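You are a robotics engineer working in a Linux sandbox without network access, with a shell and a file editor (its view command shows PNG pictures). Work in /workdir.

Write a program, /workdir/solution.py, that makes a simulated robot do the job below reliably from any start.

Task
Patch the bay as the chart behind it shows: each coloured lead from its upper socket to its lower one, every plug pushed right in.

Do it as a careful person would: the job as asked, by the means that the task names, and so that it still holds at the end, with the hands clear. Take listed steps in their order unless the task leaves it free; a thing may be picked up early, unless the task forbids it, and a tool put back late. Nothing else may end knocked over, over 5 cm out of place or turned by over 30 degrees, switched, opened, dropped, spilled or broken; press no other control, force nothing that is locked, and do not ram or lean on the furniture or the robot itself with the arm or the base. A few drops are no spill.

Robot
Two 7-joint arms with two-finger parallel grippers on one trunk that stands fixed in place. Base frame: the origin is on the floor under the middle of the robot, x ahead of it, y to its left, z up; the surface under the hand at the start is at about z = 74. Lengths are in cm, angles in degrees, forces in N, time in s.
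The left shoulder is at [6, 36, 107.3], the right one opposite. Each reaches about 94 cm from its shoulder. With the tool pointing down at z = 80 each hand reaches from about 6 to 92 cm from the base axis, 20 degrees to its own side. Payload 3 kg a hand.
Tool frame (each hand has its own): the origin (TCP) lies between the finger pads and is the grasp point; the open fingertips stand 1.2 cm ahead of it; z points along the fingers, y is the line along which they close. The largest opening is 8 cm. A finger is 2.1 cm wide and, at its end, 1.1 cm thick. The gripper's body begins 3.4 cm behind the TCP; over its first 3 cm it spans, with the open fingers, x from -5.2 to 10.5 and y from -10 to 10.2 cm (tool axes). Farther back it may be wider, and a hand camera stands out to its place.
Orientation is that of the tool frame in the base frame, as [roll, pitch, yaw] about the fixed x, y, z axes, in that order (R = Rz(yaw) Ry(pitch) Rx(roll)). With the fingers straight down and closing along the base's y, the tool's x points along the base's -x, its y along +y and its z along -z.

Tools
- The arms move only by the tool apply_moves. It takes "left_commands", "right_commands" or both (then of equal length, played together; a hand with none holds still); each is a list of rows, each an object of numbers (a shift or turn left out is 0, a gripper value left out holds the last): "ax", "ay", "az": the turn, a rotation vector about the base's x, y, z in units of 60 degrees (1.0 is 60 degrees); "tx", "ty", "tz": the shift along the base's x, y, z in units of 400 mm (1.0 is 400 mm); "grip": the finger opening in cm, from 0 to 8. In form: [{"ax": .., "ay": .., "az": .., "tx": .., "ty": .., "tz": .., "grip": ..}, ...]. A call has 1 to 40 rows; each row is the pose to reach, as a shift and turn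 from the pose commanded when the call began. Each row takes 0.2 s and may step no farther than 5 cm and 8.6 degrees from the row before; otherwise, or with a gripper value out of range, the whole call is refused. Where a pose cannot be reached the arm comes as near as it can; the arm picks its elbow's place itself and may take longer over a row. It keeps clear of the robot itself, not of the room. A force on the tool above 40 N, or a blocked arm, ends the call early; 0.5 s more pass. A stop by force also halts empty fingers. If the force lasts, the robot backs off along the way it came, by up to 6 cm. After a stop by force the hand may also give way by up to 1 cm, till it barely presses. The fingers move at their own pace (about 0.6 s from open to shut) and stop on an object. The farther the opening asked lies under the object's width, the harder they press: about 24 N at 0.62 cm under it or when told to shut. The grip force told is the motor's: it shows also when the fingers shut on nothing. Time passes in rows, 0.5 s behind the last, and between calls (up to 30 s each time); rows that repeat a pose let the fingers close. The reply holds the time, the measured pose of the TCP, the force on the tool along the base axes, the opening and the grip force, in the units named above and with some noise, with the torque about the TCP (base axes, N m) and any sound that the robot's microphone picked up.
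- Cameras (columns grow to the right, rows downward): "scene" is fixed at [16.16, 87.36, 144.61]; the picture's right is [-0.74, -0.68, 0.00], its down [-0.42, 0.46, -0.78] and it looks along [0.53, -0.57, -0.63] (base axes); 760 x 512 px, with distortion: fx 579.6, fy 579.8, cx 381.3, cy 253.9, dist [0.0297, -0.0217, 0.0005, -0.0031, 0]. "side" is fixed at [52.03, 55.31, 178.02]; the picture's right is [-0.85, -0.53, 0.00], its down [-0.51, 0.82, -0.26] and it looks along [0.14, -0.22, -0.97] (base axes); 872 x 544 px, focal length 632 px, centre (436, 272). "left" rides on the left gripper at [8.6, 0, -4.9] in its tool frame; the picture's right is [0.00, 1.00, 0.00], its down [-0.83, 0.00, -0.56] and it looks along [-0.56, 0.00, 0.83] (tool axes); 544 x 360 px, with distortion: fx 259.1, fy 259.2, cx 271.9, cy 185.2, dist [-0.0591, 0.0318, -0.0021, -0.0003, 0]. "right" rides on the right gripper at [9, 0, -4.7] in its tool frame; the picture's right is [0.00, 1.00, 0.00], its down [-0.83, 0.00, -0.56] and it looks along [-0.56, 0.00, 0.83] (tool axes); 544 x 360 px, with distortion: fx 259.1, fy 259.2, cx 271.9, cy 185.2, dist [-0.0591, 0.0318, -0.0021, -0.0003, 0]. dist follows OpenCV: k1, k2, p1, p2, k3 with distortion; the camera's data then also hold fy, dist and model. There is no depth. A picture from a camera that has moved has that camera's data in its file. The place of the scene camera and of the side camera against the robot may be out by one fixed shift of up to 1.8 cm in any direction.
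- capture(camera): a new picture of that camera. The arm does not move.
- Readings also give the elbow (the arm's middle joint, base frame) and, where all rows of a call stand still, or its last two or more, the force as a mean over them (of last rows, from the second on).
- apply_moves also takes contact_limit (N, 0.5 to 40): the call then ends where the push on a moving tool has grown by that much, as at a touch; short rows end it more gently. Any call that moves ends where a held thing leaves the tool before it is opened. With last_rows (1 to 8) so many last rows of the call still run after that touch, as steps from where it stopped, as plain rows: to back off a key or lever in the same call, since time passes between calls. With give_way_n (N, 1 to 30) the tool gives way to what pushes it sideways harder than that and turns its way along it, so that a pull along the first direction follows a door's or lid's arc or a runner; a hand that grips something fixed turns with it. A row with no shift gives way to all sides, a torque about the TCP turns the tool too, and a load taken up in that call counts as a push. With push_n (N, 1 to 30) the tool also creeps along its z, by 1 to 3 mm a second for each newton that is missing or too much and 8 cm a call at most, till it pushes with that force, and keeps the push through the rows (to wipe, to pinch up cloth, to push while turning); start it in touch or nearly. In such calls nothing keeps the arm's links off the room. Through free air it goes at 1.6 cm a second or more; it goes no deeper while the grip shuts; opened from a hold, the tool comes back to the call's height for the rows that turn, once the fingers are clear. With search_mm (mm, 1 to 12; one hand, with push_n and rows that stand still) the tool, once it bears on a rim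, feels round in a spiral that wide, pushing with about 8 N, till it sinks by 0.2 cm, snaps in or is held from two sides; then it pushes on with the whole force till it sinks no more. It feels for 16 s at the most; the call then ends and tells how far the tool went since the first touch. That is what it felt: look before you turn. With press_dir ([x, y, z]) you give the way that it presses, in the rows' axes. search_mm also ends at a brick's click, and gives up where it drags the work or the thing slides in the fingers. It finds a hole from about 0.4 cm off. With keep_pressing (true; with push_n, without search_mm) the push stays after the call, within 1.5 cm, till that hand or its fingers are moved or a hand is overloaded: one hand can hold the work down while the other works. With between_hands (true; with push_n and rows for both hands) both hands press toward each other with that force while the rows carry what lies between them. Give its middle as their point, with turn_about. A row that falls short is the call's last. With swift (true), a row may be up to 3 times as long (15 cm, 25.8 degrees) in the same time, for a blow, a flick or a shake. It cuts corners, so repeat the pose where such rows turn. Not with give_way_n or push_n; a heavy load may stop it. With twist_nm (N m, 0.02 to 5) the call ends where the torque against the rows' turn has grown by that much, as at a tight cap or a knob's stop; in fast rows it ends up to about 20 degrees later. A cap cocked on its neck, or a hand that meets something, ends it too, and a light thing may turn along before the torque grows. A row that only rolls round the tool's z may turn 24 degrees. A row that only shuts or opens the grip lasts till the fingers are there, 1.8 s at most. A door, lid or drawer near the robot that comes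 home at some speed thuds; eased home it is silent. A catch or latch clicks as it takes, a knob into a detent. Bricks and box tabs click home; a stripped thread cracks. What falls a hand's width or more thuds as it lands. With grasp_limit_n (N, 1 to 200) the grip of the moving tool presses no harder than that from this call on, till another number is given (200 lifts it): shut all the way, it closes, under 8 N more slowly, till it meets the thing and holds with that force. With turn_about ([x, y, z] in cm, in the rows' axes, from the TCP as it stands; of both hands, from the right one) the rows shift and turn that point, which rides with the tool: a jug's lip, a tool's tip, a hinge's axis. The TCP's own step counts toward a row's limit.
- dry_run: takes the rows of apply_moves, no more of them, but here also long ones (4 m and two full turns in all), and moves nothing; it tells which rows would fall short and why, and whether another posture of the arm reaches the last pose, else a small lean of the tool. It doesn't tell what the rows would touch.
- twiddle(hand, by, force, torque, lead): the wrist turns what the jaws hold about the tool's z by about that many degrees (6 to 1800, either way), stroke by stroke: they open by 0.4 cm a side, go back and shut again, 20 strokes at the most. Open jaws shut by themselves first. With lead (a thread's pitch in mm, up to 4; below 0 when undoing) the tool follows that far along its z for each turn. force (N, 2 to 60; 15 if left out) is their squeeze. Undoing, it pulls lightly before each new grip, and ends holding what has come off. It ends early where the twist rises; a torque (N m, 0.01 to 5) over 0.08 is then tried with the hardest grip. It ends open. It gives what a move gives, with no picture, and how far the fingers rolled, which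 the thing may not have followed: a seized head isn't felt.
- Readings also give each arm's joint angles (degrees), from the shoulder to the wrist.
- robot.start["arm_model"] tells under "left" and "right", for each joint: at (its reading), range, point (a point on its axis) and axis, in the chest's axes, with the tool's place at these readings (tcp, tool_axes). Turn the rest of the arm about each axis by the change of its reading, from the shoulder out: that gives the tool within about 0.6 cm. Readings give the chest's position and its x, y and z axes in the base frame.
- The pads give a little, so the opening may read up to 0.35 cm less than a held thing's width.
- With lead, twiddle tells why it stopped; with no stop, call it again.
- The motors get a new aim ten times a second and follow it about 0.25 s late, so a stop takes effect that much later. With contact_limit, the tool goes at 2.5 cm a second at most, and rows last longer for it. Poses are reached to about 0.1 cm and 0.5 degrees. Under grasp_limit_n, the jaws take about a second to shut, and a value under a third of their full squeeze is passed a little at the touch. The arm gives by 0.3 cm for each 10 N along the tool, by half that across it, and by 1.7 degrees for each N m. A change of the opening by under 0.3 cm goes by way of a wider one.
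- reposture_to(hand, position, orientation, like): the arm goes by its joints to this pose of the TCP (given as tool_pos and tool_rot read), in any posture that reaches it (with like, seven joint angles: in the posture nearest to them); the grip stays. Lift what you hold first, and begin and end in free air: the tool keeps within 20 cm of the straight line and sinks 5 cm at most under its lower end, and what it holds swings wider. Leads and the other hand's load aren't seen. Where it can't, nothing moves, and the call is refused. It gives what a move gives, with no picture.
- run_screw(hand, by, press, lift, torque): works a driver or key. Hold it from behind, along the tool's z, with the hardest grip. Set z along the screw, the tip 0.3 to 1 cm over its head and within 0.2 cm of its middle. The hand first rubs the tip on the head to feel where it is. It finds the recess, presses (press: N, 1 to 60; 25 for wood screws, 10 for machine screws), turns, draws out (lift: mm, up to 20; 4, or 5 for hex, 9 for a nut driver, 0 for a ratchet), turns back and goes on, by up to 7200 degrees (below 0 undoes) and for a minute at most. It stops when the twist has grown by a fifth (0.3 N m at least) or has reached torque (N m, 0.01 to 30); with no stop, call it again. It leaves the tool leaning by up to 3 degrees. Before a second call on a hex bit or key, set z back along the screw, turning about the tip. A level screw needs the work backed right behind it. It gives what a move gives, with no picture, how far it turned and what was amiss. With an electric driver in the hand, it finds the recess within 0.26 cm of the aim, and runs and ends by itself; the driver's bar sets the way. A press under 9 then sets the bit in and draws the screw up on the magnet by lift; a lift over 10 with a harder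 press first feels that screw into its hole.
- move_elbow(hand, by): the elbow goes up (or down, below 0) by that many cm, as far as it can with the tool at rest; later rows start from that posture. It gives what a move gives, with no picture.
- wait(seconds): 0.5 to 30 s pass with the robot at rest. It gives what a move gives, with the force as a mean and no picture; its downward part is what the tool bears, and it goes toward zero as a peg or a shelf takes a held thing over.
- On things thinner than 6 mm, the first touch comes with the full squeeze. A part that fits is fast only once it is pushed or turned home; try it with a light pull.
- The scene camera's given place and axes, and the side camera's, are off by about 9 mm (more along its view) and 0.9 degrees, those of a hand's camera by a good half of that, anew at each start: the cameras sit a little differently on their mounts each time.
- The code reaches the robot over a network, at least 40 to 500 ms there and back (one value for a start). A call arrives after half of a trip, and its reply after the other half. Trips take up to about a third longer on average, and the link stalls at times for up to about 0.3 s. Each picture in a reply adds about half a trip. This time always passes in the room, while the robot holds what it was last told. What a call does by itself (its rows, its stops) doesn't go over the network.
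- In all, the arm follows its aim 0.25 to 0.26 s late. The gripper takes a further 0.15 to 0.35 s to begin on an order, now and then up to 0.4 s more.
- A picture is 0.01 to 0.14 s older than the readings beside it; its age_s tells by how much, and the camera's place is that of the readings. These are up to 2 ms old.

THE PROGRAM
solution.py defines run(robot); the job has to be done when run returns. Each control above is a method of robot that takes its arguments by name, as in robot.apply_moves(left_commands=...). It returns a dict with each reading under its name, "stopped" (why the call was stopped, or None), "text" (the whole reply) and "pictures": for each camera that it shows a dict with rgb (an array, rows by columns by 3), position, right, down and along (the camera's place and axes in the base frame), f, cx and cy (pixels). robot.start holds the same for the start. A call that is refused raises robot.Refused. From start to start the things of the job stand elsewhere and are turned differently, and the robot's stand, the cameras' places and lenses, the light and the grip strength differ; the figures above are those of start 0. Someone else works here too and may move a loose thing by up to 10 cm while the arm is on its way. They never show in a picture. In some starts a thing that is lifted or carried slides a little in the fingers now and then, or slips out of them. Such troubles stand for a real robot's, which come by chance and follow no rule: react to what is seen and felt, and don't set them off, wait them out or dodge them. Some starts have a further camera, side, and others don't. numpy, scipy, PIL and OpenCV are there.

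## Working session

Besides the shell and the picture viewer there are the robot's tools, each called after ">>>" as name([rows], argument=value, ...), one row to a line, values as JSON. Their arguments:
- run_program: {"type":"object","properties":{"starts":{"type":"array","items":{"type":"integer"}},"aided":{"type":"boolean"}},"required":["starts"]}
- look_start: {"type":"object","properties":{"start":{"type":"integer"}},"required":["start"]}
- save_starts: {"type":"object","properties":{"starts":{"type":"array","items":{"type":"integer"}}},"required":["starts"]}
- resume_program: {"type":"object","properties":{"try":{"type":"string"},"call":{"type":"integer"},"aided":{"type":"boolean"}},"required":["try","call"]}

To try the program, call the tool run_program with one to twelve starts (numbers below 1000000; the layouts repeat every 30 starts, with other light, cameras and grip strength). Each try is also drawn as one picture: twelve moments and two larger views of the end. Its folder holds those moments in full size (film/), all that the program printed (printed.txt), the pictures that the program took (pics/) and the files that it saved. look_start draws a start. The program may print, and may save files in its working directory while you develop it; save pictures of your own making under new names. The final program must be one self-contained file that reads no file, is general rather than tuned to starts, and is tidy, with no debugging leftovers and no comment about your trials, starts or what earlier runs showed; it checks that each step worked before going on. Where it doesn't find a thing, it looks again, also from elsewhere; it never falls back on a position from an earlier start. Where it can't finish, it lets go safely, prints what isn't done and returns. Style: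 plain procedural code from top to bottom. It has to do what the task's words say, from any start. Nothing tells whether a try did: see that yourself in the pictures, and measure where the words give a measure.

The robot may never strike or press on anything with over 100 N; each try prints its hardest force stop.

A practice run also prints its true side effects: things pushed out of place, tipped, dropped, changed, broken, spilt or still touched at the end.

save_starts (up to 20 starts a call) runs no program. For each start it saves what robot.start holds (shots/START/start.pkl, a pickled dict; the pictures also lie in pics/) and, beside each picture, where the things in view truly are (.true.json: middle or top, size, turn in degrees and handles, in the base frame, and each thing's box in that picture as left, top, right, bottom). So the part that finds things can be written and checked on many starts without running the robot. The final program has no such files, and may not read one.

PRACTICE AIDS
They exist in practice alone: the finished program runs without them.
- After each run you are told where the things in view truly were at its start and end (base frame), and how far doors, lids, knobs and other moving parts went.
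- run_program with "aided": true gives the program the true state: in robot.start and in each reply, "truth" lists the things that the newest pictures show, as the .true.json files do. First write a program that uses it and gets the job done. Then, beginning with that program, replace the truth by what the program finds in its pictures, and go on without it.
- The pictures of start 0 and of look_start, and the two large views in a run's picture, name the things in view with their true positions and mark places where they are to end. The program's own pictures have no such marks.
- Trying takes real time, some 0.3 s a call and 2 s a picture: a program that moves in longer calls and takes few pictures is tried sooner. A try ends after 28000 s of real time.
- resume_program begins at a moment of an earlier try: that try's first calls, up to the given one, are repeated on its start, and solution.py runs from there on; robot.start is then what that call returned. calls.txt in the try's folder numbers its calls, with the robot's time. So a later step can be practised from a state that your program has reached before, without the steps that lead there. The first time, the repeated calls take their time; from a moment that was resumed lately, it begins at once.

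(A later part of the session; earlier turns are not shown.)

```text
0 True [83.09 35.35 74.    0.07] [2, 0, 3, 1, 5, 6, 7, 4] [2, 2, 2, 2, 2, 2, 2, 2] [177, 183, 181, 157, 133, 108, 412, 199] -25.25 3 [3.0, 8.4, 0.2]
3 True [83.1  35.26 74.02 -0.19] [2, 0, 3, 1, 5, 6, 7, 4] [2, 2, 2, 2, 2, 2, 2, 2] [169, 205, 141, 154, 138, 127, 237, 199] -25.25 3 [2.8, 7.6, 0.2]
12 True [82.99 35.44 74.01 -0.35] [2, 0, 3, 1, 5, 6, 7, 4] [2, 2, 2, 2, 2, 2, 2, 2] [184, 158, 158, 127, 161, 160, 269, 223] -25.25 3 [3.0, 8.5, 0.2]
14 True [83.11 35.42 74.01 -0.02] [2, 0, 3, 1, 5, 6, 7, 4] [2, 2, 2, 2, 2, 2, 1, 2] [192, 156, 164, 161, 162, 144, 324, 225] -25.25 3 [2.9, 8.5, 0.2]
19 True [83.14 35.31 74.02  0.05] [2, 0, 3, 1, 5, 6, 7, 4] [2, 2, 2, 2, 2, 2, 2, 2] [153, 200, 181, 173, 174, 180, 292, 191] -25.5 3 [2.7, 8.9, 0.2]
21 True [83.02 35.28 73.99 -0.04] [2, 0, 3, 1, 5, 6, 7, 4] [2, 2, 2, 2, 2, 2, 2, 2] [169, 153, 244, 127, 137, 161, 273, 161] -25.25 5 [2.6, 7.5, 0.1]
23 True [83.07 35.41 73.98  0.11] [2, 0, 3, 1, 5, 6, 7, 4] [2, 2, 2, 2, 2, 2, 2, 2] [188, 182, 171, 153, 182, 98, 262, 164] -25.5 3 [2.9, 9.1, 0.2]
26 True [83.07 35.29 73.97  0.11] [2, 0, 3, 1, 5, 6, 7, 4] [2, 2, 2, 2, 2, 2, 2, 2] [190, 182, 179, 168, 95, 83, 315, 163] -25.25 3 [3.1, 10.9, 0.2]
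```

View /workdir/tmp/v.png

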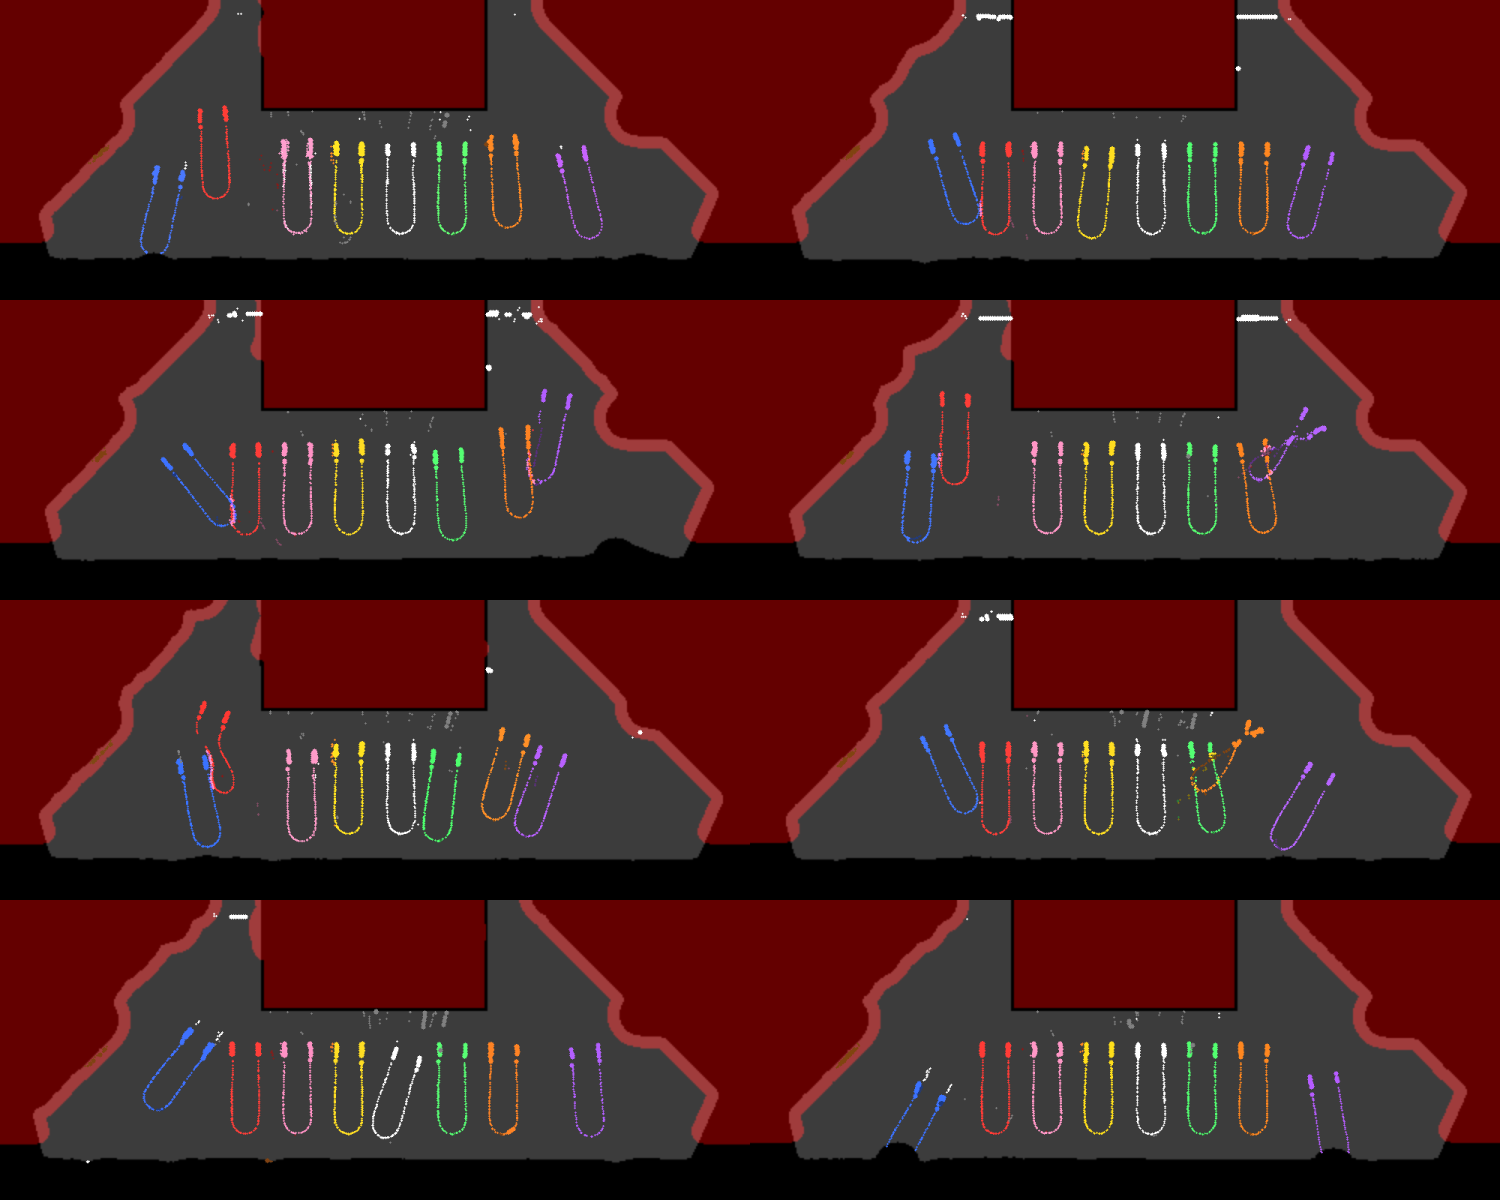

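```bash
cd /workdir && cat tmp/build.py && wc -l tmp/src.py && sed -n 1,420p tmp/src.py
```

```text
import sys,pickle,zlib,base64
s=open('/workdir/tmp/src.py').read()
if sys.argv[1:]==['final']:
    s=''.join(l for l in s.splitlines(True) if '#DBG' not in l)
elif sys.argv[1:]:
    s+='import zlib,base64\nSTATE=zlib.decompress(base64.b64decode(%r))\n'%base64.b64encode(zlib.compress(open('/workdir/'+sys.argv[1],'rb').read()))
open('/workdir/solution.py','w').write(s)
954 tmp/src.py
"""Patch the bay as its chart shows, with the left hand and its camera.

Lengths are in cm and angles in degrees. Once the bay is found, places are given in its frame:
the origin is on the table under the middle of its face, x points into it, y left and z up.
A hand pose is (x, y, z, yaw, tilt); with a positive tilt the fingers lean forward.
A plug pose is (x, y, z, yaw, pitch), taken at the middle of the barrel.
"""
import functools
import itertools
import pickle, sys  #DBG
from types import SimpleNamespace

import cv2
import numpy as np
from scipy import ndimage
from scipy.optimize import least_squares, linear_sum_assignment
from scipy.sparse.csgraph import dijkstra
from scipy.spatial.distance import cdist
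from scipy.spatial.transform import Rotation

# The bay: sockets 0 to 7 are the lower row from left to right, 8 to 15 the upper row.
COLUMNS, SPACING, BAY_HALF_WIDTH = 8, 4.2, 17.8
SOCKETS = np.array([(0, (3.5 - column) * SPACING, z) for z in (2.8, 7.0) for column in range(COLUMNS)])

# A plug: the pin, the barrel that is held, and the thinner relief where the cable leaves.
PIN, BARREL, RELIEF, RADIUS = 3.0, 2.6, 1.0, 0.7
TIP = BARREL / 2 + PIN

# The hand: its camera in the tool frame, and the TCP's x where the fingertips have a plug home.
CAMERA = np.array([8.6, 0, -4.9])
PUSH_TILT, HOME = 27, -4.02

# Camera places and tilts that cover the table, and the grid on which it is mapped.
STATIONS = [((-25, 28, 32), -6), ((-20, 14, 32), -14), ((-25, 0, 32), -6), ((-20, -14, 32), -14),
            ((-25, -28, 32), -6)]
CELL, MAP_CORNER, MAP_SHAPE = 0.25, np.array([-50, -70]), (300, 560)

UP = np.array([0, 0, 1.0])
rng = np.random.default_rng(0)
np.set_printoptions(precision=2, suppress=True, linewidth=200)  #DBG
def LOG(*a):  #DBG
    with open('log.txt', 'a') as f: print(*a, file=f)  #DBG
def SAVE(job, name):  #DBG
    pickle.dump({k: v for k, v in vars(job).items() if k not in ('robot', 'reply', 'views', 'maps')}, open(name + '.pkl', 'wb'))  #DBG


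# ---------------------------------------------------------------- geometry

def wrap(angle):
    return (angle + 180) % 360 - 180


def direction(yaw, pitch=0):
    yaw, pitch = np.broadcast_arrays(np.radians(yaw), np.radians(pitch))
    return np.stack([np.cos(yaw) * np.cos(pitch), np.sin(yaw) * np.cos(pitch), np.sin(pitch)], -1)


def about_z(yaw):
    return Rotation.from_euler('z', yaw, degrees=True)


def turn_of(pose):
    return Rotation.from_euler('ZY', [pose[3], 180 - pose[4]], degrees=True)


def hand_pose(position, yaw, tilt):
    """A hand pose with its yaw put into the range that the wrist can turn through."""
    return np.r_[position, wrap(yaw + 35) - 35, tilt]


def shifted(pose, shift):
    return pose + np.r_[shift, 0, 0]


def disc(diameter):
    size = int(diameter) | 1
    return cv2.getStructuringElement(cv2.MORPH_ELLIPSE, (size, size))


# ---------------------------------------------------------------- moving

def take_reading(job, reply):
    to_bay = about_z(-job.bay[3])
    job.reply = reply
    job.turn = to_bay * Rotation.from_euler('xyz', reply['left_tool_rot'], degrees=True)
    yaw, _, pitch = job.turn.as_euler('ZXY', degrees=True)
    position = to_bay.apply(reply['left_tool_pos'] - job.bay[:3])
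    job.pose = np.r_[position, job.pose[3] + wrap(yaw - job.pose[3]), wrap(180 - pitch)]


def row(job, shift=(0, 0, 0), turn=(0, 0, 0), **grip):
    shift, turn = about_z(job.bay[3]).apply(np.array([shift, turn], float))
    return dict(zip(('tx', 'ty', 'tz', 'ax', 'ay', 'az'), np.r_[shift / 40, turn / 60].tolist()), **grip)


def play(job, rows, **options):
    take_reading(job, job.robot.apply_moves(left_commands=rows, **options))
    r = job.reply; LOG(' ', r['clock'], sys._getframe(1).f_code.co_name, sys._getframe(2).f_code.co_name, job.pose, r['left_wrist_force'], r['left_opening'], r['left_grip_force'], options or '', r['stopped'] or '', r.get('heard', ''))  #DBG
    return not job.reply['stopped']


def move(job, *poses, step=3.5, grip=None, **options):
    """Move in straight lines through the poses; true if the last one was reached."""
    path, last = [], job.pose
    for pose in poses:
        count = max(np.linalg.norm(pose[:3] - last[:3]) / step, np.linalg.norm(pose[3:] - last[3:]) / 7)
        path += list(np.linspace(last, pose, int(count) + 2)[1:])
        last = pose
    fingers = {} if grip is None else {'grip': grip}
    for first in range(0, len(path), 24):
        part = path[first:first + 24]
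        rows = [row(job, pose[:3] - job.pose[:3], (turn_of(pose) * job.turn.inv()).as_rotvec(degrees=True), **fingers)
                for pose in part]
        if not play(job, rows, **options):
            return False
        if np.linalg.norm(job.pose[:3] - part[-1][:3]) > 0.8 or np.linalg.norm(job.pose[3:] - part[-1][3:]) > 1.5:
            LOG('  short of', part[-1])  #DBG
            return False
    return True


def feel(job, *poses, limit=6, step=0.4):
    """Move slowly, and stop at a touch."""
    return move(job, *poses, step=step, contact_limit=limit)


def set_grip(job, opening):
    play(job, [row(job, grip=opening)])
    return job.reply['left_opening']


def withdraw(job):
    """Take the empty hand straight up out of the leads, and then back from the bay."""
    low = job.pose
    if low[2] < 20:
        high = np.r_[min(low[0], -9), np.clip(low[1], -30, 30), 22, low[3:]]
        move(job, np.r_[low[:2], max(low[2], 12), low[3:]], high, step=2.5)


# ---------------------------------------------------------------- pictures

def capture(job):
    return job.robot.capture(camera='left')['pictures']['left']


def look(job, eye, yaw, tilt):
    pose = hand_pose(eye, yaw, tilt)
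    pose = shifted(pose, -turn_of(pose).apply(CAMERA))
    move(job, pose, pose, grip=8)
    return capture(job)


def placed(view, bay, mount):
    """The view in the bay's frame, corrected for how the camera sits on its mount."""
    axes = np.column_stack([view['right'], view['down'], view['along']])
    to_bay = about_z(-bay[3]).as_matrix()
    right, down, along = (to_bay @ axes @ Rotation.from_rotvec(mount[3:], degrees=True).as_matrix()).T
    position = to_bay @ (view['position'] + axes @ mount[:3] - bay[:3])
    return dict(view, position=position, right=right, down=down, along=along)


def project(view, points):
    offset = points - view['position']
    depth = np.maximum(offset @ view['along'], 1e-3)
    x, y = offset @ view['right'] / depth, offset @ view['down'] / depth
    k1, k2, p1, p2, k3 = view['dist']
    r = np.minimum(x * x + y * y, 2.5)
    gain = 1 + r * (k1 + r * (k2 + r * k3))
    return np.stack([view['cx'] + view['f'] * (x * gain + 2 * p1 * x * y + p2 * (r + 2 * x * x)),
                     view['cy'] + view['fy'] * (y * gain + p1 * (r + 2 * y * y) + 2 * p2 * x * y)], -1)


def rays(view, pixels):
    lens = np.array([[view['f'], 0, view['cx']], [0, view['fy'], view['cy']], [0, 0, 1.0]])
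    flat = cv2.undistortPoints(np.array(pixels, float)[:, None], lens, np.array(view['dist'], float))[:, 0]
    return flat[:, :1] * view['right'] + flat[:, 1:] * view['down'] + view['along']


def in_sight(view, pixels, margin=3):
    """Which pixels lie in the picture and are not hidden by the open fingers."""
    height, width = view['rgb'].shape[:2]
    u, v = pixels[..., 0], pixels[..., 1]
    fingers = (v > view['cy'] + 0.27 * view['f'] - margin) & (abs(u - view['cx']) > 0.3 * view['f'] - margin)
    return (u > margin) & (u < width - margin) & (v > margin) & (v < height - margin) & ~fingers


def sample(image, pixels):
    return cv2.remap(image, pixels.astype(np.float32), None, cv2.INTER_LINEAR)


def match(image, template):
    """The correlation with the template about each pixel; the grain keeps blank areas near zero."""
    grainy = (image + rng.normal(size=image.shape)).astype(np.float32)
    return np.pad(cv2.matchTemplate(grainy, template.astype(np.float32), cv2.TM_CCOEFF_NORMED), len(template) // 2)


def peaks(image, size, least):
    return np.nonzero((image == ndimage.maximum_filter(image, size)) & (image > least))


# ---------------------------------------------------------------- the bay, the chart and the room

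def nut_map(view, half_width, low, high, cell, scales=(1,)):
    """Flatten the view on the plane of the bay's face; tell how much each place looks like a socket."""
    y, z = np.meshgrid(np.arange(-half_width, half_width, cell), np.arange(low, high, cell))
    places = np.stack([0 * y, y, z], -1)
    flat = sample(view['rgb'].min(2).astype(np.float32), project(view, places))
    scores = []
    for scale in scales:
        half = int(1.15 * scale / cell)
        u, v = abs(np.mgrid[-half:half + 1, -half:half + 1]) * cell / scale
        inside = np.minimum(0.76 - np.maximum(u, u / 2 + 0.866 * v), np.hypot(u, v) - 0.38)
        scores.append(match(flat, np.clip(0.5 + inside / 0.2, 0, 1)))
    return np.max(scores, 0), places


def rough_bay(picture):
    """The bay's place and yaw from one picture, by laying its pattern over what looks like sockets."""
    guess = np.r_[picture['position'] + (28, 0, -26), 0]
    view = placed(picture, guess, np.zeros(6))
    scores, places = nut_map(view, 35, -8, 18, 0.1, (0.75, 0.87, 1, 1.15, 1.33))
    nuts = places[peaks(scores, 11, 0.55)]
    marks = np.ones(view['rgb'].shape[:2], np.uint8)
    for pixel in project(view, nuts).round().astype(int).tolist():
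        cv2.circle(marks, pixel, 0, 0)
    closeness = np.exp(-(cv2.distanceTransform(marks, cv2.DIST_L2, 3) / 3) ** 2)
    most, bay = 10, None
    for nut, yaw in itertools.product(nuts, range(-30, 31, 2)):
        pattern = about_z(yaw).apply(SOCKETS)
        origins = view['position'] + np.arange(0.7, 1.4, 0.01)[:, None] * (nut - view['position']) - pattern[11]
        hits = sample(closeness, project(view, origins[:, None] + pattern)).sum(1)
        if hits.max() > most:
            most, bay = hits.max(), guess + np.r_[origins[hits.argmax()], yaw]
    return bay


def open_sockets(view, reach):
    """The pixel of each empty socket that shows within reach of where it is expected."""
    cell, found = 0.05, {}
    scores, places = nut_map(view, BAY_HALF_WIDTH + 2, -1, 11, cell)
    for socket, place in enumerate(SOCKETS):
        near = np.where(np.linalg.norm(places - place, axis=-1) < reach, scores, -1)
        i, j = np.unravel_index(near.argmax(), near.shape)
        if scores[i, j] > 0.75 and scores[i, j] == scores[i - 1:i + 2, j - 1:j + 2].max():
            fine = [(a - c) / (a - 2 * b + c) / 2 for a, b, c in (scores[i, j - 1:j + 2], scores[i - 1:i + 2, j])]
            found[socket] = project(view, places[i, j] + cell * np.r_[0, fine])
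    return found


def calibrate(job, pictures):
    """Fit the bay's place and the camera's mount to the sockets seen; true if they agree."""
    def errors(x, sightings):
        misses = [project(placed(picture, x[:4], x[4:]), SOCKETS[list(seen)]) - list(seen.values())
                  for picture, seen in zip(pictures, sightings) if seen]
        return np.concatenate([miss.ravel() / 0.2 for miss in misses] + [x[4:] / 0.5])

    x = np.r_[job.bay, job.mount]
    for reach in (1.9, 1.9, 0.6):
        sightings = [open_sockets(placed(picture, x[:4], x[4:]), reach) for picture in pictures]
        fit = least_squares(errors, x, loss='soft_l1', args=(sightings,))
        x = fit.x
    LOG('cal', x, [len(s) for s in sightings], np.median(abs(fit.fun)))  #DBG
    if sum(len(seen) >= 8 for seen in sightings) < 4 or np.median(abs(fit.fun)) > 2:
        return False
    job.bay, job.mount = x[:4], x[4:]
    take_reading(job, job.reply)
    return True


def find_bay(job):
    for aside, height in ((0, 100), (-12, 104), (12, 104), (0, 96)):
        job.bay = np.zeros(4)
        take_reading(job, job.reply)
        pictures = [look(job, job.shoulder + (48, aside, 0) + height * UP, 0, 15)]
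        bay = rough_bay(pictures[0])
        if bay is None:
            continue
        job.bay = bay
        take_reading(job, job.reply)
        for eye, yaw, tilt in (((-20, 0, 14), 0, 32), ((-17, 14, 18), -38, 10), ((-17, -14, 18), 38, 10),
                               ((-15, 0, 22), 0, -10)):
            pictures.append(look(job, eye, yaw, tilt))
        if calibrate(job, pictures):
            return True
    return False


def chart_in(view):
    """For each upper column of the chart its lower column and its colour, or None."""
    bright = cv2.GaussianBlur(view['rgb'].max(2).astype(np.float32), (0, 0), 0.8)
    scores = []
    for radius in (4.5, 5.5, 7, 8.5, 10):
        half = int(1.5 * radius)
        scores.append(match(bright, np.clip(radius + 0.5 - np.hypot(*np.mgrid[-half:half + 1, -half:half + 1]), 0, 1)))
    scores = np.max(scores, 0)
    i, j = peaks(scores, 9, 0.7)
    if len(i) < 2 * COLUMNS:
        return None
    sight = rays(view, np.c_[j, i])
    dots = sight[:, 1:] / sight[:, :1]
    colours = cv2.blur(view['rgb'].astype(np.float32), (5, 5))[i, j]
    rows = []
    for left, right in itertools.permutations(dots, 2):
        width, rise = left - right
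        if width > max(0.2, 3 * abs(rise)):
            off = cdist(np.linspace(left, right, COLUMNS), dots)
            if off.min(1).max() < 0.04 * width:
                rows.append(off.argmin(1))
    rows.sort(key=lambda dot: -scores[i[dot], j[dot]].sum())
    for pair in itertools.combinations(rows, 2):
        lower, upper = sorted(pair, key=lambda dot: dots[dot, 1].mean())
        unlike = cdist(np.log(colours[upper] + 20), np.log(colours[lower] + 20))
        columns = linear_sum_assignment(unlike)[1]
        if not set(lower) & set(upper) and (unlike.argmin(1) == columns).all() and unlike.min(1).max() < 0.6:
            return columns, (colours[upper] + colours[lower[columns]]) / 2
    return None


def read_chart(job):
    """Lead n is the one for upper column n; job.lower holds its lower socket."""
    for eye, tilt in (((-17, 0, 23), 48), ((-21, 0, 27), 42), ((-14, 3, 22), 52), ((-19, -5, 25), 46)):
        chart = chart_in(placed(look(job, eye, 0, tilt), job.bay, job.mount))
        if chart:
            job.lower, colours = chart[0].tolist(), chart[1]
            palest = colours[np.argmin(colours.max(1) / colours.min(1))]
            if palest.max() < 1.3 * palest.min():
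                colours = colours / palest * palest.mean()
            job.palette = cv2.cvtColor(colours[None], cv2.COLOR_RGB2HSV)[0]
            return True
    return False


def map_places():
    cells = np.stack(np.indices(MAP_SHAPE), -1)
    return np.dstack([MAP_CORNER + CELL * cells, np.zeros(MAP_SHAPE)])


def map_room(job):
    """Find the table by its tint. All that stands behind its front edge is to be kept clear of."""
    places = map_places()
    x, y = places[..., 0], places[..., 1]
    lit = np.zeros(places.shape, np.float32)
    for view in job.views:
        pixels = project(view, places)
        colour = sample(cv2.medianBlur(view['rgb'], 21), pixels) * in_sight(view, pixels)[..., None]
        lit = np.where(colour.sum(2, keepdims=True) > lit.sum(2, keepdims=True), colour, lit)
    tint = np.log(lit + 5) - np.log(lit + 5).mean(2, keepdims=True)
    apron = (x > -20) & (x < 0) & (abs(y) < BAY_HALF_WIDTH + 3)
    alike = (np.linalg.norm(tint - np.median(tint[apron], 0), axis=2) < 0.06) & lit.any(2)
    parts = ndimage.label(cv2.morphologyEx((alike | apron).astype(np.uint8), cv2.MORPH_OPEN, disc(2 / CELL)))[0]
    table = (parts == np.median(parts[apron])).astype(np.uint8)
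    table = ndimage.binary_fill_holes(cv2.morphologyEx(table, cv2.MORPH_CLOSE, disc(7 / CELL)))
    beside_bay = np.maximum(-x, abs(y) - BAY_HALF_WIDTH)
    job.front = np.percentile(x[table], 1)
    walls = ~table & (x > job.front + 4) & ((beside_bay > 3) | (x > 9))
    job.table = table & (beside_bay > 1)
    job.blocked = cv2.dilate(walls.astype(np.uint8), disc(4 / CELL)).astype(bool) | (beside_bay < 0.6)


def on_map(grid, points):
    cells = np.clip(((points[..., :2] - MAP_CORNER) / CELL).round().astype(int), 0, np.array(MAP_SHAPE) - 1)
    return grid[cells[..., 0], cells[..., 1]]


# ---------------------------------------------------------------- the leads

def balanced_hsv(rgb):
    """Hue, saturation and value, with the local tint of the light taken out."""
    log = np.log(cv2.GaussianBlur(rgb.astype(np.float32), (0, 0), 0.7) + 6)
    tint = log - log.mean(2, keepdims=True)
    grey = np.exp(-((tint - np.median(tint, (0, 1))) ** 2).sum(2) / 0.03) + 1e-6
    local = cv2.GaussianBlur(tint * grey[..., None], (0, 0), 10) / cv2.GaussianBlur(grey, (0, 0), 10)[..., None]
    return cv2.split(cv2.cvtColor(np.exp(log - np.clip(local, -0.25, 0.25)).astype(np.float32), cv2.COLOR_RGB2HSV))


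def lead_masks(view, palette, distance):
    """For each lead, how much each pixel looks like it. A white lead is told by its brightness."""
    hue, saturation, _ = balanced_hsv(view['rgb'])
    plain = palette[:, 1] < 0.18
    off = np.array([abs(wrap(hue - h)) + 40 * np.maximum(saturation - s - 0.15, 0) for h, s, _ in palette])
    off[plain] = 360
    per_cm = view['f'] / distance
    bright = cv2.GaussianBlur(view['rgb'].max(2), (0, 0), 0.7)
    ground = cv2.morphologyEx(bright, cv2.MORPH_CLOSE, disc(0.7 * per_cm))
    ground = cv2.morphologyEx(ground, cv2.MORPH_OPEN, disc(2.5 * per_cm)) + 2.0
    excess = (bright - ground) / np.maximum(np.minimum(255 - ground, 0.9 * ground), 15)
    white = np.clip((excess - 0.15) / 0.55, 0, 1) * np.clip((0.24 - saturation) / 0.08, 0, 1)
    masks = []
    for lead, (_, full, _) in enumerate(palette):
        mine = (off.argmin(0) == lead) & (off[lead] < 28)
        masks.append(white if plain[lead] else np.clip((saturation - 0.1) / (0.75 * full - 0.1), 0, 1) * mine)
    return [mask.astype(np.float32) for mask in masks]


def plug_score(view, mask, plugs, edge):
    """For each plug pose, how much more the mask holds just inside its outline than just outside."""
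    middle, axis = plugs[:, :3], direction(plugs[:, 3], plugs[:, 4])
    to_eye = view['position'] - middle
    ahead = (to_eye * axis).sum(1, keepdims=True)
    aside = np.linalg.norm(to_eye - ahead * axis, axis=1, keepdims=True) + 1e-6
    facing = (to_eye - ahead * axis) / aside
    frame = np.stack([axis, facing, np.cross(axis, facing)], 1)

    def mask_at(along, radius, angle):
        local = np.stack([along, radius * np.cos(angle), radius * np.sin(angle)], -1)
        return sample(mask, project(view, middle[:, None] + local @ frame))

    spread = np.tile(np.linspace(-0.8, 0.8, 6), (len(plugs), 1))
    ones = np.ones_like(spread)
    flank = np.arccos(np.minimum(RADIUS / aside, 1)) * ones
    rims = [np.where(end * ahead > BARREL / 2, np.pi + spread * (np.pi - flank), spread * flank) for end in (1, -1)]
    along, angle = np.hstack([spread, spread, ones, -ones]), np.hstack([flank, -flank] + rims)
    barrel = (mask_at(along * (BARREL / 2 - edge), RADIUS - edge, angle)
              - mask_at(along * (BARREL / 2 + edge), RADIUS + edge, angle))
    along, angle = 0.75 * spread - BARREL / 2 - 1.3, np.pi / 2 * ones
    tail = mask_at(along, 0, angle) - (mask_at(along, 0.6, angle) + mask_at(along, 0.6, -angle)) / 2
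    return 0.8 * barrel.mean(1) + 0.2 * tail.mean(1)


def fit_plug(maps, guess, spread):
```

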